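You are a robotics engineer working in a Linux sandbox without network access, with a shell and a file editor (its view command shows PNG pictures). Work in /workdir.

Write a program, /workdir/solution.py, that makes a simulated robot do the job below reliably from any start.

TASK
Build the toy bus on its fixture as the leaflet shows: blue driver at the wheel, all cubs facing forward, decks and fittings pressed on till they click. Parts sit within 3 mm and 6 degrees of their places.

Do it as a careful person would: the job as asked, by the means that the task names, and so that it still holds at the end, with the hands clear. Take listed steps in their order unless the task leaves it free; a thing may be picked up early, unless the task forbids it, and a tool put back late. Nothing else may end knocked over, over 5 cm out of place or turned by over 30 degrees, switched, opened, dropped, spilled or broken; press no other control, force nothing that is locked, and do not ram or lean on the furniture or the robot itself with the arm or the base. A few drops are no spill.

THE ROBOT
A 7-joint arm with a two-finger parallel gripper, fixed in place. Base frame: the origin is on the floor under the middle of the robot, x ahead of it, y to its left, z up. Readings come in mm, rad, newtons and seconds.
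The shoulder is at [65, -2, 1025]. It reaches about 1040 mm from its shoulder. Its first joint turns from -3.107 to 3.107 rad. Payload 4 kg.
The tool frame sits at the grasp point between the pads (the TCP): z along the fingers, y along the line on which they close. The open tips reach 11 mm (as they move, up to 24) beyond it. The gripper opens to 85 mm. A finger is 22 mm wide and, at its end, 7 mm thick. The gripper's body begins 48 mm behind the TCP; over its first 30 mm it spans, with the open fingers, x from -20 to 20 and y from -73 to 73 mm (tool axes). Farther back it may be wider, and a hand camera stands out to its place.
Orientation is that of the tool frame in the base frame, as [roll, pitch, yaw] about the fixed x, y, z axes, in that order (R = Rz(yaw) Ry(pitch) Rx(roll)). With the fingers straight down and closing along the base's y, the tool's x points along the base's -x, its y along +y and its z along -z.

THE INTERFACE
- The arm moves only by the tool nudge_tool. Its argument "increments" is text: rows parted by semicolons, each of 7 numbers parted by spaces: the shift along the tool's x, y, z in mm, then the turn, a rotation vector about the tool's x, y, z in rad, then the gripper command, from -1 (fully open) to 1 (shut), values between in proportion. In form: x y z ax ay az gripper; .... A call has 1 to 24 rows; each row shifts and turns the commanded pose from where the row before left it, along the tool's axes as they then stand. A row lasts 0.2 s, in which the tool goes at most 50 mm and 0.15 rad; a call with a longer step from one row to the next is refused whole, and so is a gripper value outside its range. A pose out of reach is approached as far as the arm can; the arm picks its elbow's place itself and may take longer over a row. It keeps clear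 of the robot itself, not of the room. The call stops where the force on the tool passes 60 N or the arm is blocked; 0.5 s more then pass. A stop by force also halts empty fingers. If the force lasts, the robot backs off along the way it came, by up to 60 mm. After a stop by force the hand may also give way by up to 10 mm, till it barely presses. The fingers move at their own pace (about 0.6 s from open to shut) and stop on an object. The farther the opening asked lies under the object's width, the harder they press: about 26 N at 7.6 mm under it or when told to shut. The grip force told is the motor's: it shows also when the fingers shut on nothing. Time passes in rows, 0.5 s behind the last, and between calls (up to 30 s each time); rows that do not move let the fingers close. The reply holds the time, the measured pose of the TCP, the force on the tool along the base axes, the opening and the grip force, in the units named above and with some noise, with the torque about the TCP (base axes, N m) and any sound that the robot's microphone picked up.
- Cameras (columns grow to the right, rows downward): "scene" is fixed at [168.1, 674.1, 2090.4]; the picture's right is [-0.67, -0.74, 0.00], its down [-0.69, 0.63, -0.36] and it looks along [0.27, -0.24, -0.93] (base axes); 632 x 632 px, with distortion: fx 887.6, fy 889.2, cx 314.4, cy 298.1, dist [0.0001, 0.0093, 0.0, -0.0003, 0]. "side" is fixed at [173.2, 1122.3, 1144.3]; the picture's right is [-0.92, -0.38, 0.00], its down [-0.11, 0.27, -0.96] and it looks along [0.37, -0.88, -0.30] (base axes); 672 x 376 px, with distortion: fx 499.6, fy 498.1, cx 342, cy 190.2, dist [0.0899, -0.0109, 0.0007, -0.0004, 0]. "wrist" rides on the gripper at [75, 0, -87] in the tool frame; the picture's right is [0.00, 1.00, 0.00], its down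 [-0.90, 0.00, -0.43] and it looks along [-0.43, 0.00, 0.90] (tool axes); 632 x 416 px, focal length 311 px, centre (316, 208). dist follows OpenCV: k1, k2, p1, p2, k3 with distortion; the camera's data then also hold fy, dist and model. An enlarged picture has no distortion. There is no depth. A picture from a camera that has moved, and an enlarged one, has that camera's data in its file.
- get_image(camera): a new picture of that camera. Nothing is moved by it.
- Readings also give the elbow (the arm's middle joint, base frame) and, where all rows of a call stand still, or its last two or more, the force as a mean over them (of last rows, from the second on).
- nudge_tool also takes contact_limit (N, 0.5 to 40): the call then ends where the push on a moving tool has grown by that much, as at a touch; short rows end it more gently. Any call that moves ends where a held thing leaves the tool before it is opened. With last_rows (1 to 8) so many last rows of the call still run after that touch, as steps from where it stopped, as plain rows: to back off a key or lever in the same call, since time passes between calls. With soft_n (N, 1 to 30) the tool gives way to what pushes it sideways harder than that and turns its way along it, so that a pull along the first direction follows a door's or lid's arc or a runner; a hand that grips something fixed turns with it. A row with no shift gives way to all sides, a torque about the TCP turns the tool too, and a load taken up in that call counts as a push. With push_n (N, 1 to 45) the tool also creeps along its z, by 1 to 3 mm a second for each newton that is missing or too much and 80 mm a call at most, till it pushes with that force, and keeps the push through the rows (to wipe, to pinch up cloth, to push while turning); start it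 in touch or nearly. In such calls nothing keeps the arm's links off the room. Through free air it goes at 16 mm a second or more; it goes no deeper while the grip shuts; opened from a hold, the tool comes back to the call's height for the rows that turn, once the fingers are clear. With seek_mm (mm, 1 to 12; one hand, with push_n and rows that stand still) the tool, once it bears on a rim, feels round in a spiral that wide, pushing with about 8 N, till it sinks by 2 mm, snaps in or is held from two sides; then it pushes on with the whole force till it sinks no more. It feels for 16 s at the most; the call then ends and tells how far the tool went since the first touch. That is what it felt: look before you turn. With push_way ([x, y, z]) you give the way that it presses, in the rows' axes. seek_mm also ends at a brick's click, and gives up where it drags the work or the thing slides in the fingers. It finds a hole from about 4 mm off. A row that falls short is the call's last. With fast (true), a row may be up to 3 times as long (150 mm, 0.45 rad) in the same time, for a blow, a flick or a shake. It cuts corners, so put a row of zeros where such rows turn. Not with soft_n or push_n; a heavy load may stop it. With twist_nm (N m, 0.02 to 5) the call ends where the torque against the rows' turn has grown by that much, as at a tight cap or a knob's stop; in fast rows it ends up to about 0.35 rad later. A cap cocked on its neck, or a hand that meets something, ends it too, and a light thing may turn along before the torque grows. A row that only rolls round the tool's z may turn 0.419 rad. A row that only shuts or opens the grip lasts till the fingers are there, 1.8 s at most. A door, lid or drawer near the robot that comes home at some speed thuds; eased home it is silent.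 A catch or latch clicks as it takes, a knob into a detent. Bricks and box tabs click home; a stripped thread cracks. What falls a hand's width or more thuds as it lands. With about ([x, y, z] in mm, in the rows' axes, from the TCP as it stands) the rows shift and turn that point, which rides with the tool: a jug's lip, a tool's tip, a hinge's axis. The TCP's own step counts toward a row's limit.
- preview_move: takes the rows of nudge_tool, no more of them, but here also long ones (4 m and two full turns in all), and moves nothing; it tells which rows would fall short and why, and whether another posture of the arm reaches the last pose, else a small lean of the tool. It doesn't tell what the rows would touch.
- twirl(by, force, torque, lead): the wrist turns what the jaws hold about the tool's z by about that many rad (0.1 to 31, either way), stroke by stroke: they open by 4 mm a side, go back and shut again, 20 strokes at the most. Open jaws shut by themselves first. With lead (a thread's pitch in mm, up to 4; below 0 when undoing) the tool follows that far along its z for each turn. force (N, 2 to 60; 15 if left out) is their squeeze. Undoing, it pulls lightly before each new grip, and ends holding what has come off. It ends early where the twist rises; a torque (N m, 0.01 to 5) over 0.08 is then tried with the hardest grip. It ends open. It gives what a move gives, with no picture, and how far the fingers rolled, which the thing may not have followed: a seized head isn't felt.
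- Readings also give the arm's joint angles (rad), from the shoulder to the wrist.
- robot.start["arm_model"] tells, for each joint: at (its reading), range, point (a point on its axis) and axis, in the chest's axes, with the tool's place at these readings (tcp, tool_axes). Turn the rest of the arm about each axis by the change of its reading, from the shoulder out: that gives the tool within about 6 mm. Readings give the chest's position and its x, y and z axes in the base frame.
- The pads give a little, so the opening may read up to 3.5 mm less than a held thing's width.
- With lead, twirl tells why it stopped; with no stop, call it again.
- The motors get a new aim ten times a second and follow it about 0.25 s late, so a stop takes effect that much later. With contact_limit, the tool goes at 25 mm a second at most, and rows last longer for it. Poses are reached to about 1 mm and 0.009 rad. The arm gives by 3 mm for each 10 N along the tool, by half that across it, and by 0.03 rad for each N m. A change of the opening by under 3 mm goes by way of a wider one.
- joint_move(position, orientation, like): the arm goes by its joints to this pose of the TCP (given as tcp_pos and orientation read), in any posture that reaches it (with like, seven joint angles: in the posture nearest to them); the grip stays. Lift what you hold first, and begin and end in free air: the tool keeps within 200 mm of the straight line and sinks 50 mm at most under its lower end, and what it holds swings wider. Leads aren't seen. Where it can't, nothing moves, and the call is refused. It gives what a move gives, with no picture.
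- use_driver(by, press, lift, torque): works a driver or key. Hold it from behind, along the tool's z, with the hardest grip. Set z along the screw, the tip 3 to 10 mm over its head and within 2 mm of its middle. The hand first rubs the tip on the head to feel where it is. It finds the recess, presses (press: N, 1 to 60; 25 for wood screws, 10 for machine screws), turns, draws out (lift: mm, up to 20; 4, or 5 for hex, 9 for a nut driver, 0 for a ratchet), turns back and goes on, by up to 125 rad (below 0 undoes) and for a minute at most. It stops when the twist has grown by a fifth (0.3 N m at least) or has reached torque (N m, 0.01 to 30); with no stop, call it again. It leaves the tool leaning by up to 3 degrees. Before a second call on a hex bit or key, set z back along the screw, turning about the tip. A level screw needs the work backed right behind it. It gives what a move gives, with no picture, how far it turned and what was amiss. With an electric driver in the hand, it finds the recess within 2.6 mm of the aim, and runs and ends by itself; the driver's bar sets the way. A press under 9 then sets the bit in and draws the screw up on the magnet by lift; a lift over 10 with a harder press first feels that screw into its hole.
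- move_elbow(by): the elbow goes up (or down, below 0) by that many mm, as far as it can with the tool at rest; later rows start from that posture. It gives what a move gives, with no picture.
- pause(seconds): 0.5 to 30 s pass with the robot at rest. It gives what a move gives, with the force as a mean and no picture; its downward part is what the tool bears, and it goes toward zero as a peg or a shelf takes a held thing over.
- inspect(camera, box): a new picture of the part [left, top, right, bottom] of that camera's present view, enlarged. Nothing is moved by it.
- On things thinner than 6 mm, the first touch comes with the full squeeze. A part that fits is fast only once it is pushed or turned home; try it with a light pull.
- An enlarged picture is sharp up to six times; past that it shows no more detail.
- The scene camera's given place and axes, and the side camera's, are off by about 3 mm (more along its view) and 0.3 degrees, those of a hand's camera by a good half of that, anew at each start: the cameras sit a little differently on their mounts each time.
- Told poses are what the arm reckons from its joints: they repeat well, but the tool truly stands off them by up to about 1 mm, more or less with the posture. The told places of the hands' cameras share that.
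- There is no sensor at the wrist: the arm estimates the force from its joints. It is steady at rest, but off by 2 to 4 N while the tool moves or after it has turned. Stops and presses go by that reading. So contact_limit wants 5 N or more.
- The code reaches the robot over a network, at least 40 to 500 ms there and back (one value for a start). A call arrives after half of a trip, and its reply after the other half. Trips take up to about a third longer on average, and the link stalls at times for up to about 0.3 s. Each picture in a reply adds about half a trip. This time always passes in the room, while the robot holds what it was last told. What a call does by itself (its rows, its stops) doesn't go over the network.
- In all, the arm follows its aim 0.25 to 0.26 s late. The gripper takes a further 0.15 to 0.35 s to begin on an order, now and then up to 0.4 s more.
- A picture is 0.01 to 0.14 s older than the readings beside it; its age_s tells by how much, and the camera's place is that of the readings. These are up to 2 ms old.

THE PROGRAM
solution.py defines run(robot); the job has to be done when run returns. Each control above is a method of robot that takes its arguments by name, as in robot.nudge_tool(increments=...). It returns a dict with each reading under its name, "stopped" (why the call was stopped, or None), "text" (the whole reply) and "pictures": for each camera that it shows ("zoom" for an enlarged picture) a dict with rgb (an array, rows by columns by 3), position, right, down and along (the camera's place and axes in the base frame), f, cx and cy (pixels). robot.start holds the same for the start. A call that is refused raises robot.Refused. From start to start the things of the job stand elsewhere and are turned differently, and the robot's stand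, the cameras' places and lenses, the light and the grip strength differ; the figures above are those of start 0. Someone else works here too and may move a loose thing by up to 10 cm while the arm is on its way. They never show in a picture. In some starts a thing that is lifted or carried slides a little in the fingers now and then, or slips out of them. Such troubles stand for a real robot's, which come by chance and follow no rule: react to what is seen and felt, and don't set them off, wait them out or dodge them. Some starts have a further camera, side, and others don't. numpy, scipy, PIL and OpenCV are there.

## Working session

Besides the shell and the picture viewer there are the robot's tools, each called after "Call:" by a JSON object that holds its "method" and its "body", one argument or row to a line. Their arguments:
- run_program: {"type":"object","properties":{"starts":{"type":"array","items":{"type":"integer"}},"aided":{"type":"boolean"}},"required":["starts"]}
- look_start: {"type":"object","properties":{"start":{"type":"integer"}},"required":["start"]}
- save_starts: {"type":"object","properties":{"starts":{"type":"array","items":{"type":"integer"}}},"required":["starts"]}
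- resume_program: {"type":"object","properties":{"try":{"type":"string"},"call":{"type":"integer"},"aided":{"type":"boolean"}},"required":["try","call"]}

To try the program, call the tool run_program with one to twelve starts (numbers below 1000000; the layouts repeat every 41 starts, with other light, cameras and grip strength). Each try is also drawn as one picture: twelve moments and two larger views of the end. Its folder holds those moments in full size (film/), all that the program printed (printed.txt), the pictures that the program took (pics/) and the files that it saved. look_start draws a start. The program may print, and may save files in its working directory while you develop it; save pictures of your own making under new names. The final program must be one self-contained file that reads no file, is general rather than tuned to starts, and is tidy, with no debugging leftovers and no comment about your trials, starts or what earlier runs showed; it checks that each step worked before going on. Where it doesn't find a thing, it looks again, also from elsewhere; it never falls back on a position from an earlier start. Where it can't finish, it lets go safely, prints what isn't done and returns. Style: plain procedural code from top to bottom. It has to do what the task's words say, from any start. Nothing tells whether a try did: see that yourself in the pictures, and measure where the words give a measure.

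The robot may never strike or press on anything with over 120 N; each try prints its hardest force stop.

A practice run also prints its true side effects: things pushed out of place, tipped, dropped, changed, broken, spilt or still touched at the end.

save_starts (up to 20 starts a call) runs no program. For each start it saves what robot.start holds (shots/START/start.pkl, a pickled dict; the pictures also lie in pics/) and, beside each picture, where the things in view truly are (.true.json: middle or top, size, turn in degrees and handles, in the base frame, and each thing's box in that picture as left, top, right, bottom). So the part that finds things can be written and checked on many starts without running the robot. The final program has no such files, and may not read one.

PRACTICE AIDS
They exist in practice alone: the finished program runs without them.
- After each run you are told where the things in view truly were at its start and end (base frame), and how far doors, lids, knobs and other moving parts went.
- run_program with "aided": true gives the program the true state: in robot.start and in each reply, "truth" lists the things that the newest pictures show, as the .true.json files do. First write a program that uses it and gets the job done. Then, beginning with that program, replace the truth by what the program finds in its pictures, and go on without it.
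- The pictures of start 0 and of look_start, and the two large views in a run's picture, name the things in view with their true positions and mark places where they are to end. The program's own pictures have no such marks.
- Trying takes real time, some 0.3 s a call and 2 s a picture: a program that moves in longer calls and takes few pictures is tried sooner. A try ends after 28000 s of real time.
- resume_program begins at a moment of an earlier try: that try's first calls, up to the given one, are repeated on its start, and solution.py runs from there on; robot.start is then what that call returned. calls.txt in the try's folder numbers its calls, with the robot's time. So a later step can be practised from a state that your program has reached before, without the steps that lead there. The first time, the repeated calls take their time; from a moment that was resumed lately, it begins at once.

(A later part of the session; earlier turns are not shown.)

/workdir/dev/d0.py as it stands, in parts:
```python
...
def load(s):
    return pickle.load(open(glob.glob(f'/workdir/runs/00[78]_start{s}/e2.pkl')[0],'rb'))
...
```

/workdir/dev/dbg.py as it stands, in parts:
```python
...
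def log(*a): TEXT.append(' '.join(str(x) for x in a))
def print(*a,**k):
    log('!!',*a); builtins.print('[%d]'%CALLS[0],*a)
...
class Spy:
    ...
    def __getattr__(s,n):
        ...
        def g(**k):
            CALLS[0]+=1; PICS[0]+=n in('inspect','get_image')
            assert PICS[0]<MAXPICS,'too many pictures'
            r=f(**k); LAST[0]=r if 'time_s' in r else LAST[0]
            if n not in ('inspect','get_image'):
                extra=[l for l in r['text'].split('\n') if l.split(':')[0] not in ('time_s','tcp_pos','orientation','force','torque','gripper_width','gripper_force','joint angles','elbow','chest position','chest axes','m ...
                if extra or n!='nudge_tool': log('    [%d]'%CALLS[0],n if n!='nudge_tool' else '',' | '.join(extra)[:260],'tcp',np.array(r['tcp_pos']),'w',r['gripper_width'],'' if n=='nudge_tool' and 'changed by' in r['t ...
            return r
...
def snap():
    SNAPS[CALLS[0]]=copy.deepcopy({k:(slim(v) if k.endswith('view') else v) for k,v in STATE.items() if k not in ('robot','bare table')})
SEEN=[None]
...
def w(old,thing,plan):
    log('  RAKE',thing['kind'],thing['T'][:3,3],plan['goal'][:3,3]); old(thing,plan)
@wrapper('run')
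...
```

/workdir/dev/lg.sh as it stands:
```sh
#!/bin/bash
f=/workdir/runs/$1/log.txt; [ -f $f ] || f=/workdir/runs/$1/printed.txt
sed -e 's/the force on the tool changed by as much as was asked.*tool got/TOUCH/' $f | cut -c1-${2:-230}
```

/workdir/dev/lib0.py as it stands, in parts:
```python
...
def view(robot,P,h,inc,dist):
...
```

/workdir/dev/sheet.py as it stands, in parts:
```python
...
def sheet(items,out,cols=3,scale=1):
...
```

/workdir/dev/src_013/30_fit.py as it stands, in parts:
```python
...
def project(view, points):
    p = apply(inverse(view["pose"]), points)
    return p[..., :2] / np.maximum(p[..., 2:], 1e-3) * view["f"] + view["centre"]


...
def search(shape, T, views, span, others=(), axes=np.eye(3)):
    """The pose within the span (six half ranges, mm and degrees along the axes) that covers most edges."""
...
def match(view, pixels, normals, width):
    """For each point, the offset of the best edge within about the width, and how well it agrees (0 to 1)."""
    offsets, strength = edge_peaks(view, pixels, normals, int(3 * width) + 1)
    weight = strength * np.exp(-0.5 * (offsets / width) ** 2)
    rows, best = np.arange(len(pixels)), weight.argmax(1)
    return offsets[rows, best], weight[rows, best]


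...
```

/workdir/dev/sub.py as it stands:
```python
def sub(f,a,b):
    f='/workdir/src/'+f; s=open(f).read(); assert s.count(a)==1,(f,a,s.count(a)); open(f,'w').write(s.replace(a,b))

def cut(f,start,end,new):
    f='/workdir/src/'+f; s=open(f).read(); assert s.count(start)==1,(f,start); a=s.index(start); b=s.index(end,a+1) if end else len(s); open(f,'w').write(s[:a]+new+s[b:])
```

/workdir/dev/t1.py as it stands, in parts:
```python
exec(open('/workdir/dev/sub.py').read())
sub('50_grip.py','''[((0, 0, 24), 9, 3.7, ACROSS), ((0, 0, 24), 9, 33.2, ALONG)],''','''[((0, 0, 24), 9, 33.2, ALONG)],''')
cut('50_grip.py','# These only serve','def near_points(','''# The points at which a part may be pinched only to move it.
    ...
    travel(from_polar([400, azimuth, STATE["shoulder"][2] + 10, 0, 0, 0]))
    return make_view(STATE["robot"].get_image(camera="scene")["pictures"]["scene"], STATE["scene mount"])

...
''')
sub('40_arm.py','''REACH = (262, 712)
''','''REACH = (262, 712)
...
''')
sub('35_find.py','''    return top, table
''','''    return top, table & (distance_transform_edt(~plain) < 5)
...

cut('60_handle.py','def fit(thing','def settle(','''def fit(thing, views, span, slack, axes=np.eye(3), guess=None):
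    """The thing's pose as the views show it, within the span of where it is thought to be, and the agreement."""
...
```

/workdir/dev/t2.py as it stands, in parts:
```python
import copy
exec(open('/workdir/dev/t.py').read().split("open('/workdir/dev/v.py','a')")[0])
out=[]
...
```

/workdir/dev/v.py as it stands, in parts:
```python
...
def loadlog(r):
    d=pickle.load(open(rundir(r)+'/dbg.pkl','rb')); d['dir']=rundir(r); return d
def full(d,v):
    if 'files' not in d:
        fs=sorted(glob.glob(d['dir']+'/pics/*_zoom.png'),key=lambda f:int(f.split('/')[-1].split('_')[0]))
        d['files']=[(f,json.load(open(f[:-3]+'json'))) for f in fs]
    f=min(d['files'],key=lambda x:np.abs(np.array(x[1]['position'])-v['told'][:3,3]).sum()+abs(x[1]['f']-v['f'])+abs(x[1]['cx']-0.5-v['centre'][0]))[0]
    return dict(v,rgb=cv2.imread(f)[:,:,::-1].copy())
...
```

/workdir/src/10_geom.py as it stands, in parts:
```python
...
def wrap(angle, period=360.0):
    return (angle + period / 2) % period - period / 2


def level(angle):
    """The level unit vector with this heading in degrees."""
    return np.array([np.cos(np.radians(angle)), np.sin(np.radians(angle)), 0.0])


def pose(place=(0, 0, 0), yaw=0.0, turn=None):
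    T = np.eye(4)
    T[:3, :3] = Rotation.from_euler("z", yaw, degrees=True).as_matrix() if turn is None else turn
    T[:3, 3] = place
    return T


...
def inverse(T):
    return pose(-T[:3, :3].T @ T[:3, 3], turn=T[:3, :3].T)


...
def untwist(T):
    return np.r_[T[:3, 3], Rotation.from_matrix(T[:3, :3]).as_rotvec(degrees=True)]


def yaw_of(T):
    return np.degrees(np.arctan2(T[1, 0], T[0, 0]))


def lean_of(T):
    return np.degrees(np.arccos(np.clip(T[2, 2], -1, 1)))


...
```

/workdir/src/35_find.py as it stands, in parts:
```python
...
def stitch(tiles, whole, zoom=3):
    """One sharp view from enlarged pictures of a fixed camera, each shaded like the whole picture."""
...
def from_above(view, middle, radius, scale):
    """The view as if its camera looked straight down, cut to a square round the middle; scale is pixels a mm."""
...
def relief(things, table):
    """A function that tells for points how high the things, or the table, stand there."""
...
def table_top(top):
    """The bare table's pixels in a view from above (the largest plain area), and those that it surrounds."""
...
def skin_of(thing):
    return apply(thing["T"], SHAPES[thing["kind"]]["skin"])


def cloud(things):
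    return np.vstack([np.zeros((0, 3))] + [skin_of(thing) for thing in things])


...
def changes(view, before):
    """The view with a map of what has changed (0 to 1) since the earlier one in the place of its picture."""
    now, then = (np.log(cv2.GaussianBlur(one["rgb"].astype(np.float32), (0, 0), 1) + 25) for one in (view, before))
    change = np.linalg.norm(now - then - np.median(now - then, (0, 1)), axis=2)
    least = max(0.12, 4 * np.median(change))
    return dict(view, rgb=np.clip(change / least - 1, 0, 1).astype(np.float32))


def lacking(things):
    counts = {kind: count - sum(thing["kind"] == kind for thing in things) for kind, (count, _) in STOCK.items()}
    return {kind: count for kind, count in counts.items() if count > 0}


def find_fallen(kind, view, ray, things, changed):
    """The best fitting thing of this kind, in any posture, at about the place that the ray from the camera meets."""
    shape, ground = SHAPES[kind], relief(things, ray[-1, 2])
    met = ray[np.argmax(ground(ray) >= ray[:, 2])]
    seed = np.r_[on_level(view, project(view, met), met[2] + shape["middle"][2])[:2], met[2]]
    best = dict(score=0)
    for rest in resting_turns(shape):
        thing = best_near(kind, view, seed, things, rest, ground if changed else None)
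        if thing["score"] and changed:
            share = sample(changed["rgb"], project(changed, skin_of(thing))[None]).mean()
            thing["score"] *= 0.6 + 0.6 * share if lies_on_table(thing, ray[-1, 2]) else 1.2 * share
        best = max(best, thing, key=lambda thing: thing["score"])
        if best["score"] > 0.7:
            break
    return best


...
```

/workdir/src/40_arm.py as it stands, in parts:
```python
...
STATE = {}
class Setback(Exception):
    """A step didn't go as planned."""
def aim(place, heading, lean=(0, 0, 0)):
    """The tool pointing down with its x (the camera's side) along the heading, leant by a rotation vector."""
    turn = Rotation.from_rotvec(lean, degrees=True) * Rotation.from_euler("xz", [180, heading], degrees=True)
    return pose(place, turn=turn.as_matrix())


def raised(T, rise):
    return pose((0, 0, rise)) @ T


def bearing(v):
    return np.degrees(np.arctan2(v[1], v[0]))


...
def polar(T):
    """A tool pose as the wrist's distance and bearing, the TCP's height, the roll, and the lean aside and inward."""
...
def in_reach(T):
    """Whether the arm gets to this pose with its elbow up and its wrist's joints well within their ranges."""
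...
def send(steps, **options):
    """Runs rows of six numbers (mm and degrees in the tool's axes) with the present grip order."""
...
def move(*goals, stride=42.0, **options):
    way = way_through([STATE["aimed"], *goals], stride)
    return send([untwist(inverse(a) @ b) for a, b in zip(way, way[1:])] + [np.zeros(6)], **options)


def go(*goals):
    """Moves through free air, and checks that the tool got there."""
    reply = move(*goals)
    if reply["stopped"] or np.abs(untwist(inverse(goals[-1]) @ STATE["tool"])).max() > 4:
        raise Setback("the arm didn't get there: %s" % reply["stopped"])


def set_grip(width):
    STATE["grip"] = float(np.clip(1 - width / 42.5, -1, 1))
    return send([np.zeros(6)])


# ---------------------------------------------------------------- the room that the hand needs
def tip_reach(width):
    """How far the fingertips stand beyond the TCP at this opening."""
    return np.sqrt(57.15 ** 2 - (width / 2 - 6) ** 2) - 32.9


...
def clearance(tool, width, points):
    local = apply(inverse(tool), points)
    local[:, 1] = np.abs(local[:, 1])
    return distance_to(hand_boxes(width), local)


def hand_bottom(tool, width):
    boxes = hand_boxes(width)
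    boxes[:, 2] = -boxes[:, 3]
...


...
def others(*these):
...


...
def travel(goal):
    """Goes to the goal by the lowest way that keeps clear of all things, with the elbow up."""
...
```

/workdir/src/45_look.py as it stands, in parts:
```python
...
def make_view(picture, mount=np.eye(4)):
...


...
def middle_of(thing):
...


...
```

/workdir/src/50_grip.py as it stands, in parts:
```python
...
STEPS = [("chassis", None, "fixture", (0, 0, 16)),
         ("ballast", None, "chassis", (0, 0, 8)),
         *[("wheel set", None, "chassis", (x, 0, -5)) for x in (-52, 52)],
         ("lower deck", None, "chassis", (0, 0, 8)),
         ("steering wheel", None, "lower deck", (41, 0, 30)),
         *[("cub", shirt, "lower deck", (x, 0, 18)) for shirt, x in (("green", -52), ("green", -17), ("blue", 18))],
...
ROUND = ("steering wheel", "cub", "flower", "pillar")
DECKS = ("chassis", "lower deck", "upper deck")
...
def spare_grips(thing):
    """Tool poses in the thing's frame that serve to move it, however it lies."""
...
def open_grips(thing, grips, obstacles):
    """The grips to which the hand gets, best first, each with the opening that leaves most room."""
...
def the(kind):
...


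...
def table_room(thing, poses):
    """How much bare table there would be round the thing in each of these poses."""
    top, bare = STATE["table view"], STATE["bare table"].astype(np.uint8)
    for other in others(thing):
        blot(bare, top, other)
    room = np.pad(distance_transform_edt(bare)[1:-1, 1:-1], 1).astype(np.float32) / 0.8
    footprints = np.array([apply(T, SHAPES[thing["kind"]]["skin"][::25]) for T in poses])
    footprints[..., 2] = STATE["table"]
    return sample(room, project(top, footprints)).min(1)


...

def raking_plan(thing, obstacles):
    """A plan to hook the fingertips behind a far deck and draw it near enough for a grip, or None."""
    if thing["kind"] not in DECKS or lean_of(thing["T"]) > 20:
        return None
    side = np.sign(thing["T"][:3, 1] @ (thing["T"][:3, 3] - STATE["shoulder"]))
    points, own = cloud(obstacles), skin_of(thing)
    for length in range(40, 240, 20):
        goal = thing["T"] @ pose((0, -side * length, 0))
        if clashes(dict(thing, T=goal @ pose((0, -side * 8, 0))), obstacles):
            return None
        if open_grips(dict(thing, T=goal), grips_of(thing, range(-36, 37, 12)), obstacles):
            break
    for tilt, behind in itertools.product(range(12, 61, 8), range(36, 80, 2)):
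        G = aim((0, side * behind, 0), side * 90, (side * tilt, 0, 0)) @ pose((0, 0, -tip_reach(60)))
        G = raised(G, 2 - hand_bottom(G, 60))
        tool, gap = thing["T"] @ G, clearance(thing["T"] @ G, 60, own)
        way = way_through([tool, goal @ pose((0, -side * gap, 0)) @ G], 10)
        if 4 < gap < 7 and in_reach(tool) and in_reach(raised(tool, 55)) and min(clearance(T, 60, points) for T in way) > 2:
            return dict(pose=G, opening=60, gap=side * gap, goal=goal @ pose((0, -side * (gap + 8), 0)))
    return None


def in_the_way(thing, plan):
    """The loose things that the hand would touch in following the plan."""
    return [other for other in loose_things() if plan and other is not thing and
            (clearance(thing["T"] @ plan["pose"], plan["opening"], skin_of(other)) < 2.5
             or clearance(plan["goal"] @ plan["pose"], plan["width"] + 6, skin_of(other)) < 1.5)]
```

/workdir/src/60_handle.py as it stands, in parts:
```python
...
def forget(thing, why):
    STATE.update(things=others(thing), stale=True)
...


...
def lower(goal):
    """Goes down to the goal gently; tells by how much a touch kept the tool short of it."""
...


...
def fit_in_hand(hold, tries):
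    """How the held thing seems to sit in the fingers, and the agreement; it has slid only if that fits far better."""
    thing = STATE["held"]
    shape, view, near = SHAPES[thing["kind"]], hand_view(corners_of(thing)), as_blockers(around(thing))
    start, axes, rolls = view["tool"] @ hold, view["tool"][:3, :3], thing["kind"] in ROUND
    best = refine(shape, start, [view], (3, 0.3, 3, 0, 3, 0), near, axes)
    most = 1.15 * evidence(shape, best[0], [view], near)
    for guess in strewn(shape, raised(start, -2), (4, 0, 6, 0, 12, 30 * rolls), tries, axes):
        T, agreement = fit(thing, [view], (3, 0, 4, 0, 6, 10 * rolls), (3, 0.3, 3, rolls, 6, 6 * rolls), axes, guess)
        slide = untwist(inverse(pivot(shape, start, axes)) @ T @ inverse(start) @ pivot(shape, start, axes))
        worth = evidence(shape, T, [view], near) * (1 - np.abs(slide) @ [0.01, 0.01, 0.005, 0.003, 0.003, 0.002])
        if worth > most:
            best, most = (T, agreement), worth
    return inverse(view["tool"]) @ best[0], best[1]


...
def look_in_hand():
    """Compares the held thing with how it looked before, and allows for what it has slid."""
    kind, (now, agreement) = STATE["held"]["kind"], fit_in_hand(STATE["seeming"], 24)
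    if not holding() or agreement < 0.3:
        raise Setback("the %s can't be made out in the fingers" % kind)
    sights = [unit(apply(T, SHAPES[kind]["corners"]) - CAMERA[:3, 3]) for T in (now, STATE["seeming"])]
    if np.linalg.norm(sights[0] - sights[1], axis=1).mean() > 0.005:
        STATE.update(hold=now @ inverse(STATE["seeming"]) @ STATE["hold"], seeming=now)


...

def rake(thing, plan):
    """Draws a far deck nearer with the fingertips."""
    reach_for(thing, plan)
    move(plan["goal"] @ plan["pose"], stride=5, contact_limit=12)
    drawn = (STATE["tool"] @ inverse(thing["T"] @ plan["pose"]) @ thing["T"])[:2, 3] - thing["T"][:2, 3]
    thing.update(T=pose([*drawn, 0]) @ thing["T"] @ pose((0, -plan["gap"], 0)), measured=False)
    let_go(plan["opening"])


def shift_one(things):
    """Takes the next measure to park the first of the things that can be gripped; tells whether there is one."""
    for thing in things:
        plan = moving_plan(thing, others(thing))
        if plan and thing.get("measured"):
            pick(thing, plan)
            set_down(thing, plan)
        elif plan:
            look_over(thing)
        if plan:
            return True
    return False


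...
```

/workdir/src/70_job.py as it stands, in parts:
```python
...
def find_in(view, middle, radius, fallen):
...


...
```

```bash
cd /workdir; for s in 8 18 15; do dev/lg.sh 014_start$s 200 | grep -v move_elbow | grep -B8 -A24 "left the tool;.*one$"; echo -----; done
```

```text
  fit[573] FREE look_over upper deck a=0.87 d= [ 9.78  3.42  0.15  0.09 -0.08  0.15]
     lean 0 bottom 0.7
  fit[573] look_over upper deck a=0.86 d= [ 9.8   3.48 -0.06  0.    0.    0.13]
  pick upper deck [607.83 496.85 741.25] yaw 112.4 lean 0 tilt 24 w 52.0 64.0 room 5.9 to [549.86 254.71 837.  ] lean 0 
  fit[582] reach_for upper deck a=0.82 d= [ 0.27  0.    0.    0.    0.   -0.02]
  fit[586] in_hand upper deck a=0.80 d= [-0.3  -0.01  0.83  0.   -0.13  0.  ]
  held w=37.7 f=0.0
    [589]  stopped in row 1: the held thing left the tool; the commanded pose is now the measured one tcp [612.  491.1 785.7] w 37.7 [ 0.66  1.29  0.43  0.55 -0.85  1.36 -1.51]
!! Setback: the arm didn't get there: stopped in row 1: the held thing left the tool; the commanded pose is now the measured one
RECOVER call 590 holding False 37.7
!! STOCK call 591 - 604 lacking {} gone [] new ['upper deck [608, 496, 757] 0.57 LEAN 180']
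  fit[611] look_over upper deck a=0.84 d= [  1.05   0.94   0.51  -0.09  -0.09 179.85]
  fit[611] FREE look_over upper deck a=0.83 d= [  1.07   0.8    0.5  -70.79 165.36   0.2 ]
     lean 0 bottom 0.3
  fit[611] look_over upper deck a=0.83 d= [   1.05    0.82    0.43   70.8  -165.45   -0.02]
 check_bus call 611
  fit[617] check_fit lower deck a=0.53 d= [ 0.08  1.61  0.39 -0.6   0.14  0.03]
  fit[623] check_bus cub a=0.66 d= [-0.11 -0.04  0.45 -0.55 -0.01  0.08]
  fit[623] check_bus cub a=0.63 d= [-0.32 -0.02  0.32  1.45  0.65  0.41]
  fit[623] check_bus cub a=0.63 d= [-0.75 -0.04  0.81  0.44  0.5   0.63]
  pick upper deck [609.45 496.62 741.07] yaw 113.1 lean 0 tilt 36 w 52.0 64.0 room 5.9 to [549.88 256.12 837.  ] lean 0 
  fit[631] reach_for upper deck a=0.77 d= [ 0.27 -0.53  0.    0.    0.   -0.01]
  fit[635] in_hand upper deck a=0.77 d= [ 0.15 -0.04  0.88 -0.   -0.08  0.  ]
  held w=51.9 f=24.7
  fit[639] in_hand upper deck a=0.71 d= [-0.01 -0.01  0.07 -0.   -0.1  -0.  ]
    [641]  heard: snap | stopped in row 17: TOUCH tcp [549.9 266.7 861.7] w 51.9 
  pressed 9: off [0.04 0.29 0.57] F [-1.3  0.  -1.7]
  fit[648] check_fit upper deck a=0.78 d= [ 0.07 -0.4   0.39  0.03  0.35 -0.07]
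STEP 16 ('windscreen', None, 'upper deck', (47.3, 0, 7.8)) call 648 t=1303 cpu 168
  fit[654] look_over windscreen a=0.69 d= [ 0.98  0.84  0.1   0.    0.   -0.28]
  pick windscreen [370.25 344.43 740.9 ] yaw -8.1 lean 0 tilt 0 w 33.2 45.2 room 6.0 to [549.92 208.42 844.8 ] lean 0 
  fit[661] reach_for windscreen a=0.81 d= [ 0.05  0.15  0.   -0.    0.   -0.2 ]
  fit[665] in_hand windscreen a=0.81 d= [-0.7   0.11  0.21 -0.   -1.12  0.  ]
-----
  fit[330] check_fit cub a=0.68 d= [-0.39 -0.01  0.87  0.51 -0.22 -0.42]
STEP 9 ('bonnet', None, 'lower deck', (68.5, 0, 30)) call 330 t=638 cpu 64
  fit[337] look_over bonnet a=0.63 d= [ 0.22 -0.18  0.27  0.   -0.    0.43]
  pick bonnet [422.61 239.45 740.52] yaw -98.0 lean 0 tilt 0 w 47.9 59.9 room 6.0 to [550.65 121.95 794.54] lean 0 
  fit[343] reach_for bonnet a=0.75 d= [ 0.17 -0.05 -0.    0.   -0.   -0.11]
  fit[347] in_hand bonnet a=0.90 d= [-0.69  0.03  1.14 -0.    0.89  0.  ]
  held w=37.6 f=2.4
    [350]  stopped in row 1: the held thing left the tool; the commanded pose is now the measured one tcp [424.6 242.6 788.7] w 34.5 [ 0.42  0.68 -0.23  1.87  0.26  0.61  0.61]
!! Setback: the arm didn't get there: stopped in row 1: the held thing left the tool; the commanded pose is now the measured one
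RECOVER call 351 holding False 34.5
!! STOCK call 352 - 363 lacking {} gone [] new ['bonnet [424, 241, 740] 0.51']
 check_bus call 363
  fit[369] check_fit lower deck a=0.69 d= [ 0.11  0.15  0.41  0.02 -0.06 -0.08]
  fit[376] check_bus cub a=0.64 d= [ 0.11 -0.17  0.66  1.19 -0.07  0.46]
  fit[376] check_bus cub a=0.62 d= [ 0.14 -0.28  0.56 -0.65 -0.24 -0.11]
  fit[376] check_bus cub a=0.64 d= [-0.18 -0.05  0.94  0.93  0.49  1.36]
  fit[382] look_over bonnet a=0.64 d= [-0.37 -1.02  0.11  0.   -0.    1.47]
  pick bonnet [423.64 239.9  740.35] yaw -97.1 lean 0 tilt 0 w 47.9 59.9 room 6.0 to [550.68 122.11 794.54] lean 0 
  fit[390] reach_for bonnet a=0.76 d= [ 0.06 -0.44 -0.    0.   -0.   -0.52]
  fit[394] in_hand bonnet a=0.90 d= [-0.56  0.05  0.85 -0.    0.77  0.  ]
  held w=48.0 f=29.0
  fit[397] in_hand bonnet a=0.85 d= [-0.47 -0.07  0.72 -0.   -0.66 -0.  ]
    [399]  heard: snap | stopped in row 15: TOUCH tcp [550.5 125.1 821. ] w 48.0 
  pressed 9: off [-0.17 -0.17  0.01] F [-0.8 -1.6  0.9]
  fit[406] check_fit bonnet a=0.68 d= [ 0.16  0.02  0.62  1.37 -0.79  0.33]
STEP 10 ('flower', None, 'bonnet', (1.4, 0, 15.2)) call 406 t=793 cpu 92
  fit[413] look_over flower a=0.59 d= [ 1.54 -1.37  0.22 -0.   -0.    0.79]
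  pick flower [ 621.29 -161.14  740.56] yaw -8.0 lean 0 tilt 0 w 17.7 29.7 room 5.9 to [551.   121.   809.74] lean 0 
  fit[419] reach_for flower a=0.68 d= [-0.46  0.18  0.   -0.   -0.    0.04]
  fit[423] in_hand flower a=0.72 d= [ 1.23  0.02 -0.88 -0.   -0.37  0.  ]
  held w=17.2 f=29.8
  fit[426] in_hand flower a=0.72 d= [-0.25  0.02  0.41  0.   -0.19  0.  ]
    [428]  heard: snap | stopped in row 17: TOUCH tcp [550.8 120.2 841.5] w 17.2 
-----
  fit[542] check_fit pillar a=0.68 d= [-0.17  0.06  1.02 -0.06  0.16  0.94]
STEP 14 ('pillar', None, 'lower deck', (44, 19, 30)) call 542 t=1114 cpu 145
  fit[548] look_over pillar a=0.60 d= [ 0.31  1.07  0.36 -0.    0.    5.24]
  pick pillar [609.08  78.51 741.09] yaw 6.8 lean 0 tilt 0 w 11.6 23.6 room 5.8 to [569.81 246.21 794.72] lean 0 
  fit[555] reach_for pillar a=0.61 d= [ 0.01 -0.02  0.   -0.   -0.    0.  ]
  fit[559] in_hand pillar a=0.48 d= [-0.74  0.1   1.38  0.    0.68  0.  ]
  held w=11.5 f=23.9
    [561]  heard: thud | stopped in row 9: the held thing left the tool; the commanded pose is now the measured one tcp [569.8 247.8 880.8] w 0.0 [ 0.41  0.76 -0.08  1.28  0.07  1.11  0.03]
!! Setback: the arm didn't get there: stopped in row 9: the held thing left the tool; the commanded pose is now the measured one
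RECOVER call 562 holding False 0.0
!! STOCK call 563 - 574 lacking {} gone [] new ['pillar [602, 127, 741] 0.78']
 check_bus call 574
  fit[579] check_fit lower deck a=0.63 d= [ 0.22  0.27  1.41  0.73 -0.19 -0.39]
  fit[584] check_bus cub a=0.67 d= [-0.27 -0.22  1.1   1.09  0.87  0.15]
  fit[584] check_bus cub a=0.65 d= [-0.29 -0.15  1.52  0.59  0.44  0.07]
  fit[584] check_bus cub a=0.67 d= [-0.39 -0.4   1.13 -0.5  -0.06  0.01]
  fit[590] look_over pillar a=0.49 d= [ 0.22  0.38  0.06  0.    0.   -4.92]
  pick pillar [602.18 127.59 740.58] yaw -1.7 lean 0 tilt 0 w 11.6 23.6 room 5.3 to [569.79 246.59 794.72] lean 0 
  fit[596] reach_for pillar a=0.69 d= [-0.44  0.07  0.    0.   -0.    0.01]
  fit[600] in_hand pillar a=0.51 d= [-0.89 -0.17  1.45  0.    0.62 -0.  ]
  held w=11.5 f=24.0
  fit[603] in_hand pillar a=0.73 d= [ -0.11   0.06   0.35   0.57   0.48 -13.44]
  SLID [ -0.27   0.26   0.41   0.57   0.48 -13.44]
    [607]  heard: snap | stopped in row 18: TOUCH tcp [569.6 246.2 844.4] w 11.5 
  pressed 9: off [ 0.01 -0.5  -0.43] F [-0.9  0.3  0.9]
  fit[615] check_fit pillar a=0.63 d= [ 0.32 -0.38  1.19  0.09 -0.04 -4.92]
STEP 15 ('upper deck', None, 'lower deck', (-16, 0, 72)) call 615 t=1241 cpu 154
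 check_bus call 615
  fit[621] check_fit lower deck a=0.60 d= [ 0.11 -0.32  0.39  0.58 -0.18  0.23]
  fit[627] check_bus cub a=0.66 d= [-0.07  0.15  0.68  1.63  0.44 -0.56]
  fit[627] check_bus cub a=0.65 d= [-0.18 -0.01  1.22  0.06  0.44  0.12]
  fit[627] check_bus cub a=0.73 d= [-0.75  0.11  2.67 -0.14 -0.08  0.13]
  fit[633] look_over upper deck a=0.80 d= [-0.3  -0.58  0.29 -0.   -0.   -0.02]
-----
```

```bash
cd /workdir; cat > dev/st.py <<'EOF'
import sys,glob,re,numpy as np,collections
np.set_printoptions(precision=2,suppress=True,linewidth=200)
P=collections.defaultdict(list); C=collections.defaultdict(list)
def vec(s): return np.array([float(x) for x in re.search(r'\[([^\]]*)\]',s).group(1).split()])
for pat in sys.argv[1:]:
  for f in sorted(glob.glob('/workdir/runs/%s*/log.txt'%pat)):
    kind=None; step=None
    for l in open(f):
        if l.startswith('STEP'): step=int(l.split()[1])
        m=re.match(r'  (pick|SHIFT) ([a-z ]+) \[',l)
        if m: kind=(step,m.group(2))
        m=re.match(r'  pressed (9|16|25): off',l)
        if m:
            v=vec(l); P[kind].append(v)
            if v[2]>1.8 or m.group(1)!='9': print(f.split('/')[-2],kind,l.strip())
        m=re.match(r'  fit\[\d+\] check_fit ([a-z ]+) a=(\S+) d= (.*)',l)
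        if m and kind and m.group(1)==kind[1]: C[kind].append(np.r_[vec(m.group(3)),float(m.group(2))])
for k in sorted(P):
    a=np.array(P[k]); a=a[a[:,2]<1.8]; c=np.array(C[k])
    print(k,len(P[k]),'press mean',a.mean(0),'sd',a.std(0),'| check mean',c.mean(0),'sd',c.std(0))
EOF
python3 dev/st.py 014; sed -n 645,660p runs/014_start12/calls.txt | cut -c1-200
```

```text
014_start12 (7, 'cub') pressed 9: off [-0.42 -0.98  7.74] F [-0.2 -1.6 -0.6]
014_start12 (7, 'cub') pressed 9: off [-0.61 -0.35  8.05] F [-2.4 -0.2  0.1]
014_start2 (15, 'upper deck') pressed 9: off [ 0.74 -1.58  4.93] F [ 0.  -1.4 -2.2]
014_start8 (1, 'ballast') pressed 9: off [0.15 0.53 2.  ] F [ 1.2 -1.5  1.6]
(0, 'chassis') 12 press mean [0.14 0.22 0.22] sd [0.22 0.48 0.5 ] | check mean [ 0.11  0.11  0.37  0.12 -0.27 -0.02  0.64] sd [0.22 0.3  0.24 0.18 0.22 0.17 0.04]
(1, 'ballast') 11 press mean [ 0.07  0.15 -0.02] sd [0.33 0.33 0.21] | check mean [ 0.32  0.14 -0.04  0.1  -0.43  0.12  0.75] sd [0.25 0.27 0.26 0.2  0.6  0.17 0.07]
(2, 'wheel set') 11 press mean [0.33 0.01 0.03] sd [0.3  0.47 0.13] | check mean [ 0.11 -0.02  0.24 -0.2  -0.03  0.02  0.72] sd [0.5  0.39 0.3  0.8  0.15 0.21 0.03]
(3, 'wheel set') 11 press mean [ 0.33 -0.18 -0.07] sd [0.37 0.51 0.22] | check mean [ 0.21 -0.01  0.31 -0.03  0.06  0.1   0.7 ] sd [0.47 0.31 0.37 0.67 0.16 0.15 0.04]
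(4, 'lower deck') 11 press mean [ 0.05 -0.31 -0.79] sd [0.31 0.7  0.92] | check mean [-0.1   0.07 -0.17 -0.23 -0.42 -0.02  0.6 ] sd [0.16 0.32 0.41 0.22 0.58 0.18 0.08]
(5, 'steering wheel') 11 press mean [-0.29 -0.08 -0.21] sd [0.43 0.52 0.4 ] | check mean [-0.2  -0.05  0.64 -0.19 -0.22 -0.02  0.8 ] sd [0.3  0.41 0.3  0.3  0.2  0.72 0.05]
(6, 'cub') 11 press mean [ 0.08 -0.12 -0.08] sd [0.29 0.35 0.15] | check mean [-0.11  0.04  0.49  0.37 -0.06  0.16  0.63] sd [0.6  0.56 0.23 0.1  0.19 0.48 0.06]
(7, 'cub') 16 press mean [ 0.02 -0.07 -0.02] sd [0.38 0.41 0.23] | check mean [ 0.29  0.16  0.44  0.3  -0.05 -1.79  0.63] sd [0.57 0.42 0.29 0.12 0.16 4.08 0.05]
(8, 'cub') 11 press mean [-0.08  0.1   0.03] sd [0.35 0.31 0.14] | check mean [ 0.22  0.06  0.47  0.53 -0.13 -0.07  0.62] sd [0.45 0.34 0.3  0.13 0.17 0.63 0.05]
(9, 'bonnet') 11 press mean [-0.18  0.04 -0.16] sd [0.32 0.58 0.23] | check mean [-0.15 -0.04  0.18  1.   -0.35  0.31  0.68] sd [0.3  0.24 0.34 0.99 0.64 0.29 0.06]
(10, 'flower') 11 press mean [-0.28 -0.41 -0.18] sd [0.38 0.56 0.23] | check mean [ 0.15 -0.3   0.22  0.1  -0.09 13.03  0.6 ] sd [ 0.3   0.44  0.27  0.15  0.36 27.57  0.02]
(11, 'pillar') 11 press mean [ 0.16 -0.04  0.12] sd [0.44 0.53 0.4 ] | check mean [ 0.18  0.1   0.64  0.07  0.05 -0.11  0.62] sd [0.46 0.15 0.3  0.19 0.09 2.94 0.05]
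(12, 'pillar') 11 press mean [ 0.45 -0.03  0.05] sd [0.28 0.39 0.42] | check mean [ 0.27 -0.01  0.64  0.08 -0.05 -0.75  0.62] sd [0.38 0.2  0.3  0.09 0.07 3.13 0.06]
(13, 'pillar') 11 press mean [-0.19  0.01  0.12] sd [0.37 0.5  0.51] | check mean [-0.15  0.01  0.65  0.03  0.12  0.63  0.64] sd [0.29 0.19 0.18 0.11 0.07 2.23 0.03]
(14, 'pillar') 11 press mean [ 0.11 -0.1   0.05] sd [0.23 0.49 0.35] | check mean [-0.03 -0.05  0.66  0.02 -0.11 -1.4   0.62] sd [0.29 0.24 0.27 0.1  0.08 3.04 0.03]
(15, 'upper deck') 12 press mean [ 0.07 -0.2   0.45] sd [0.31 0.8  0.22] | check mean [-0.12 -0.28  0.33  0.16 -0.12 -0.02  0.74] sd [0.34 0.66 0.14 0.11 0.28 0.21 0.05]
(16, 'windscreen') 10 press mean [ 0.22  0.11 -0.75] sd [0.3  0.31 0.2 ] | check mean [ 0.2   0.2  -0.28  0.02  0.03  0.02  0.68] sd [0.32 0.21 0.28 0.11 0.13 0.27 0.01]
(17, 'cub') 10 press mean [0.11 0.07 0.11] sd [0.29 0.31 0.29] | check mean [ 0.38  0.11  0.62  0.35 -0.09  0.06  0.65] sd [0.5  0.17 0.37 0.15 0.08 1.09 0.05]
(18, 'cub') 10 press mean [0.31 0.05 0.12] sd [0.49 0.32 0.17] | check mean [ 0.24  0.07  0.62  0.27 -0.01  0.04  0.65] sd [0.44 0.24 0.21 0.12 0.15 0.66 0.05]
(19, 'cub') 9 press mean [ 0.36 -0.04  0.14] sd [0.43 0.28 0.17] | check mean [-0.03  0.06  0.64  0.34 -0.06 -0.21  0.66] sd [0.36 0.33 0.33 0.17 0.17 0.44 0.04]
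645 1188.3 s nudge_tool
646 1191.5 s nudge_tool
647 1191.8 s get_image
648 1193.2 s nudge_tool
649 1194.8 s move_elbow
650 1201.0 s nudge_tool
651 1204.8 s nudge_tool
652 1206.5 s nudge_tool
653 1213.7 s nudge_tool
654 1217.5 s nudge_tool
655 1217.5 s get_image
656 1219.1 s nudge_tool
657 1220.0 s move_elbow
658 1225.3 s nudge_tool
659 1229.9 s nudge_tool
660 1229.9 s inspect
```

```bash
cd /workdir; cat > dev/e.py <<'EOF'
exec(open('/workdir/dev/sub.py').read())
sub('35_find.py',"met = ray[np.argmax(ground(ray) >= ray[:, 2])]","met = ray[np.argmax(ground(ray) > ray[:, 2] - 0.5)]")
cut('40_arm.py','def go(*goals):','def set_grip','''def go(*goals):
    """Moves through free air, and checks that the tool got there."""
    for way in (goals, goals[-1:]):
        stopped = move(*way)["stopped"]
        if stopped:
            raise Setback("the arm was %s" % stopped)
        if np.abs(untwist(inverse(goals[-1]) @ STATE["tool"])).max() < 4:
            return
    raise Setback("the arm didn't get to its goal")


''')
cut('50_grip.py','def raking_plan','def in_the_way','''def raking_length(thing, way, grips, obstacles):
    """How far the thing has to slide this way, over free ground, till one of the grips is open; None if it can't."""
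    ground, own = relief(obstacles, STATE["table"]), skin_of(thing)
    for length in range(30, 250, 10):
        goal = pose(way * length) @ thing["T"]
        if (ground(own + way * (length + 8)) > own[:, 2] + 3).any():
            break
        if length % 20 == 0 and table_room(thing, [goal])[0] > 3 and open_grips(dict(thing, T=goal), grips, obstacles):
            return length
    return None


def raking_plan(thing, obstacles):
    """A plan to put the fingertips behind the thing and draw it to where it can be gripped, or None."""
    middle, points, own = middle_of(thing), cloud(obstacles)[::2], skin_of(thing)
    grips, floor = sorted(spare_grips(thing), key=lambda grip: grip["cost"])[:30], max(own[:, 2].min(), STATE["table"])
    inward = bearing(STATE["shoulder"] - middle)
    opening, headings, rolls, asides = 12, inward + np.arange(0, 360, 20), (180, 0, 90, 270), (0, 20, -20, 40, -40)
    if thing["kind"] in DECKS:
        opening, headings, rolls, asides = 60, yaw_of(thing["T"]) + np.array([90, 270, 0, 180]), (180, 0), (0,)
    for heading in sorted(headings, key=lambda heading: abs(wrap(heading - inward))):
        way = level(heading)
        length = raking_length(thing, way, grips, obstacles)
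        for roll, aside, tilt in itertools.product(rolls if length else (), asides, (12, 0, 24, -15, 36, -30, 44, 52, 60)):
            tool = aim(middle, heading + roll, level(heading + 90) * tilt + way * aside) @ pose((0, 0, -tip_reach(opening)))
            tool = raised(tool, floor + 2 - hand_bottom(tool, opening))
            if tool[2, 3] > floor + 32 or not in_reach(pose(-way * 20) @ tool):
                continue
            tools = (pose(-way * back) @ tool for back in range(10, 150, 3))
            tool = next((T for T in tools if clearance(T, opening, own) > 4), tool)
            path = [raised(tool, 55)] + [pose(way * step) @ tool for step in range(0, length + 10, 10)]
            if all(in_reach(T) and clearance(T, opening, points) > 2 for T in path):
                return dict(tool=tool, opening=opening, way=way, length=length + 5)
    return None


''')
cut('60_handle.py','def rake(thing, plan):','def shift_one','''def rake(thing, plan):
    """Draws the thing along the table with the fingertips."""
    tool, way = plan["tool"], plan["way"]
    set_grip(plan["opening"])
    travel(raised(tool, 55))
    if lower(tool) > 1.5:
        forget(thing, "stopped the fingers on their way down")
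    send([np.r_[5 * way @ tool[:3, :3], 0, 0, 0]] * (plan["length"] // 5), contact_limit=18)
    drawn = max((STATE["tool"] - tool)[:3, 3] @ way - 5, 0)
    thing.update(T=pose(way * drawn) @ thing["T"], measured=False)
    move(pose(-3 * way) @ STATE["aimed"], raised(STATE["aimed"], 55))


''')
sub('60_handle.py','''start, axes, rolls = view["tool"] @ hold, view["tool"][:3, :3], thing["kind"] in ROUND''','''start, axes, rolls = view["tool"] @ hold, view["tool"][:3, :3], thing["kind"] in ROUND and shape["period"] > 0''')
sub('60_handle.py','''    if np.linalg.norm(sights[0] - sights[1], axis=1).mean() > 0.005:''','''    if np.linalg.norm(sights[0] - sights[1], axis=1).mean() > 0.005 or abs(yaw_of(inverse(now) @ STATE["seeming"])) > 2.5:''')
EOF
python3 dev/e.py; sed -i "s/log('  RAKE',thing\['kind'\],thing\['T'\]\[:3,3\],plan\['goal'\]\[:3,3\])/log('  RAKE',thing['kind'],thing['T'][:3,3],plan['way'],plan['length'],polar(plan['tool']))/" dev/dbg.py; grep -n RAKE dev/dbg.py
cat > dev/lib1.py <<'EOF'
import copy
exec(open('/workdir/dev/v.py').read())
def restore(d,call=None):
    c=max(k for k in d['snaps'] if call is None or k<=call)
    STATE.clear(); STATE.update(copy.deepcopy(d['snaps'][c]))
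    for t in STATE['things']:
        if t.get('built'): t['built']=next(s for s in STEPS if s==t['built'])
    return c
def picfiles(d): return sorted(glob.glob(d['dir']+'/pics/*.png'),key=lambda f:int(f.split('/')[-1].split('_')[0]))
def pview(f,m=np.eye(4)):
    j=json.load(open(f[:-3]+'json')); j['rgb']=cv2.imread(f)[:,:,::-1].copy(); return make_view(j,m)
def surveys(d):
    fs=picfiles(d); sc=lambda f: json.load(open(f[:-3]+'json'))['position']
    return [i for i,f in enumerate(fs[:-9]) if f.endswith('scene.png') and not f.endswith('000_scene.png') and fs[i+1].endswith('zoom.png') and np.allclose(sc(f),sc(fs[i+1]),atol=1)]
def survey_of(d,n):
    fs=picfiles(d); ss=surveys(d); k=ss[n]; whole=pview(fs[k],STATE['scene mount'])
    v=stitch([pview(f) for f in fs[k+1:k+10]],whole)
    gl=[i for i in range(3,k) if fs[i].endswith('scene.png') and i not in ss]
    if gl: v['changes']=changes(whole,pview(fs[gl[-1]],STATE['scene mount']))
    return v
def plain_of(d):
    v=survey_of(d,0)
    top=from_above(v,np.array([600,200,STATE['table']]),650,0.8); plain,table=table_top(top)
    STATE['table view'],STATE['bare table']=top,table&(distance_transform_edt(~plain)<5)
EOF
cat > dev/t.py <<'EOF'
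exec(open('/workdir/dev/lib1.py').read())
for r,c,n in (('014_start1',80,1),('014_start14',671,1),('014_start15',763,2),('014_start12',793,3)):
    d=loadlog(r); restore(d,c+1); v=survey_of(d,n); before=list(STATE['things']); t=time.time()
    STATE['mistaken']=[]
    print(r,lacking(STATE['things'])); find_in(v,np.array([600,200,STATE['table']]),650,True)
    print([(x['kind'],middle_of(x),round(x['score'],2),round(lean_of(x['T']))) for x in STATE['things'][len(before):]],'%.0fs'%(time.time()-t))
d=loadlog('014_start12'); restore(d,812); plain_of(d)
th=[t for t in STATE['things'] if t['kind']=='windscreen'][0]
t=time.time(); print(len(list(spare_grips(th)))); p=raking_plan(th,others(th)); print(p and (p['way'],p['length'],polar(p['tool'])),time.time()-t)
for c in (725,739,753):
    restore(d,c); plain_of(d); th=[t for t in STATE['things'] if t['kind']=='upper deck'][0]
    t=time.time(); p=raking_plan(th,others(th)); print(th['T'][:3,3],p and (p['way'],p['length'],polar(p['tool'])),time.time()-t)
EOF
python3 dev/t.py
```

```text
95:    log('  RAKE',thing['kind'],thing['T'][:3,3],plan['way'],plan['length'],polar(plan['tool'])); old(thing,plan)
014_start1 {'ballast': 1}
[('ballast', array([439.78, 207.31, 750.96]), np.float64(0.9), 10)] 1s
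014_start14 {'cub': 1}
[] 29s
014_start15 {'cub': 1}
[('cub', array([536.53, 310.24, 901.59]), np.float64(0.49), 0)] 19s
014_start12 {'windscreen': 1}
[('windscreen', array([614.35, 617.28, 744.2 ]), np.float64(0.31), 96)] 5s
24
(array([-0.74, -0.67,  0.  ]), 185, array([682.3 ,  51.1 , 772.84,  -9.  , -25.38, -32.43])) 0.605743408203125
[662.79 571.29 748.86] None 1.8169162273406982
[615.38 522.47 741.09] None 1.4619081020355225
[601.71 505.91 741.07] None 1.413111925125122
```

```bash
cd /workdir; cat > dev/t.py <<'EOF'
exec(open('/workdir/dev/lib1.py').read())
_ff=find_fallen
def find_fallen(kind,view,ray,things,changed):
    r=_ff(kind,view,ray,things,changed); print('   try',ray[-10][:2],'->',r['score'] and (middle_of(r),round(r['score'],2),round(lean_of(r['T'])))); return r
it=[]
for r,c,n in (('014_start14',671,1),('014_start14',776,3),('014_start15',763,2),('014_start15',782,3),('014_start12',793,4)):
    d=loadlog(r); restore(d,c+1); print(len(surveys(d))); v=survey_of(d,n); before=list(STATE['things']); t=time.time()
    STATE['mistaken']=[]
    print(r,lacking(STATE['things'])); top,_=find_in(v,np.array([600,200,STATE['table']]),650,True)
    print([(x['kind'],middle_of(x),round(x['score'],2),round(lean_of(x['T']))) for x in STATE['things'][len(before):]],'%.0fs'%(time.time()-t))
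    p=project(v,the('fixture')['T'][:3,3]).astype(int); im=v['rgb'].copy()
    ch=cv2.resize(v['changes']['rgb'],im.shape[1::-1]); im2=np.uint8(im*0.4+ch[...,None]*150)
    for a in (im,im2): it.append((r,a[max(p[1]-400,0):p[1]+400,max(p[0]-450,0):p[0]+450]))
sheet(it,'/workdir/dev/m1.png',4,0.5)
EOF
python3 dev/t.py
```

```text
12
014_start14 {'cub': 1}
   try [681.33 163.42] -> (array([625.19, 142.93, 865.94]), np.float64(0.03), 86)
   try [681.33 354.09] -> (array([671.63, 326.15, 751.94]), np.float64(0.03), 86)
   try [664.11 165.88] -> (array([628.76, 141.36, 863.76]), np.float64(0.02), 87)
   try [698.55 162.19] -> (array([649.5 , 143.86, 863.31]), np.float64(0.05), 90)
   try [693.63 341.78] -> (array([671.88, 322.53, 751.94]), np.float64(0.04), 86)
   try [664.11 355.32] -> (array([649.22, 330.29, 755.25]), np.float64(0.02), 100)
   try [673.95 370.08] -> (array([653.42, 342.44, 751.13]), np.float64(0.01), 87)
   try [673.95 338.09] -> (array([658.87, 310.97, 756.7 ]), np.float64(0.05), 95)
   try [671.49 148.66] -> (array([652.14, 120.11, 863.94]), np.float64(0.0), 86)
   try [691.17 178.18] -> (array([645.57, 144.03, 877.95]), np.float64(0.05), 93)
   try [698.55 359.01] -> (array([671.65, 329.55, 751.94]), np.float64(0.02), 86)
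[] 31s
12
014_start14 {'cub': 1}
   try [681.33 224.93] -> (array([638.58, 204.6 , 903.27]), np.float64(0.5), 0)
   try [819.1   46.56] -> (array([843.98,  37.34, 751.13]), np.float64(0.05), 87)
   try [831.4   34.26] -> (array([858.45,  41.18, 751.94]), np.float64(0.07), 86)
   try [806.8   58.86] -> (array([828.33,  42.06, 751.13]), np.float64(0.03), 87)
   try [836.32  51.48] -> (array([857.4 ,  79.06, 751.94]), np.float64(0.06), 86)
   try [803.11  39.18] -> (array([828.32,  42.05, 751.13]), np.float64(0.03), 87)
   try [824.02  63.78] -> (array([849.86,  50.87, 751.13]), np.float64(0.05), 87)
   try [815.41  26.88] -> (array([840.76,  31.75, 751.31]), np.float64(0.05), 90)
   try [707.17 210.16] -> (array([648.1 , 211.51, 904.3 ]), np.float64(0.05), 8)
   try [736.69  39.18] -> (array([728.1 ,  40.84, 761.27]), np.float64(0.42), 0)
   try [848.63  39.18] -> (array([873.09,  53.86, 751.31]), np.float64(0.1), 90)
[('cub', array([638.58, 204.6 , 903.27]), np.float64(0.5), 0)] 18s
4
014_start15 {'cub': 1}
   try [593.1  314.45] -> (array([536.53, 310.24, 901.59]), np.float64(0.49), 0)
   try [698.68 116.8 ] -> (array([673.81, 127.84, 751.63]), np.float64(0.48), 90)
   try [714.64 109.44] -> (array([690.38, 117.99, 752.26]), np.float64(0.23), 86)
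   try [699.91  99.62] -> (array([673.81, 127.84, 751.63]), np.float64(0.47), 90)
   try [712.18 127.85] -> (array([680.68, 103.9 , 752.26]), np.float64(0.18), 86)
   try [701.13 142.58] -> (array([673.81, 127.84, 751.63]), np.float64(0.48), 90)
   try [682.72  97.16] -> (array([674.57, 127.64, 751.45]), np.float64(0.4), 87)
   try [728.14 120.48] -> (array([751.8 , 135.24, 752.26]), np.float64(0.1), 86)
   try [621.34 302.17] -> (array([591.21, 308.47, 783.18]), np.float64(0.1), 60)
   try [715.86  92.25] -> (array([690.38, 118.  , 752.26]), np.float64(0.23), 86)
   try [610.29 288.67] -> (array([536.13, 309.06, 900.94]), np.float64(0.17), 27)
[('cub', array([536.53, 310.24, 901.59]), np.float64(0.49), 0)] 20s
4
014_start15 {'cub': 1}
   try [593.1  314.45] -> (array([536.54, 310.14, 901.59]), np.float64(0.51), 0)
   try [698.68 116.8 ] -> (array([673.81, 127.84, 751.63]), np.float64(0.48), 90)
   try [714.64 109.44] -> (array([690.39, 118.  , 752.26]), np.float64(0.23), 86)
   try [699.91  99.62] -> (array([673.81, 127.84, 751.63]), np.float64(0.48), 90)
   try [712.18 127.85] -> (array([680.64, 103.9 , 752.26]), np.float64(0.18), 86)
   try [682.72  97.16] -> (array([674.57, 127.64, 751.45]), np.float64(0.41), 87)
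   try [701.13 142.58] -> (array([673.81, 127.84, 751.63]), np.float64(0.48), 90)
   try [621.34 302.17] -> (array([597.16, 309.19, 776.64]), np.float64(0.23), 53)
   try [728.14 120.48] -> (array([751.8 , 135.25, 752.26]), np.float64(0.1), 86)
   try [715.86  92.25] -> (array([690.38, 118.03, 752.26]), np.float64(0.23), 86)
   try [610.29 288.67] -> (array([535.97, 309.21, 900.94]), np.float64(0.17), 27)
[('cub', array([536.54, 310.14, 901.59]), np.float64(0.51), 0)] 20s
9
014_start12 {'windscreen': 1}
   try [820.86 638.82] -> (array([815.66, 658.67, 755.85]), np.float64(0.01), 0)
   try [824.55 624.07] -> (array([812.99, 610.05, 755.85]), np.float64(0.01), 0)
   try [601.96 601.93] -> (array([606.05, 578.95, 755.85]), np.float64(0.28), 0)
   try [820.86 609.31] -> (array([811.1, 621.1, 744.2]), np.float64(0.01), 96)
   try [613.03 611.77] -> (array([614.25, 617.35, 744.2 ]), np.float64(0.28), 96)
   try [603.19 587.17] -> (array([619.78, 565.53, 755.85]), np.float64(0.27), 0)
   try [807.34 644.97] -> (array([815.47, 660.31, 755.85]), np.float64(0.01), 0)
   try [626.56 617.92] -> (array([614.25, 617.34, 744.2 ]), np.float64(0.28), 96)
   try [690.51 510.92] -> (array([711.26, 525.02, 744.2 ]), np.float64(0.29), 96)
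   try [809.8  628.98] -> (array([812.97, 610.22, 755.85]), np.float64(0.01), 0)
   try [702.8  519.53] -> (array([709.59, 523.55, 744.2 ]), np.float64(0.28), 96)
[] 4s
```

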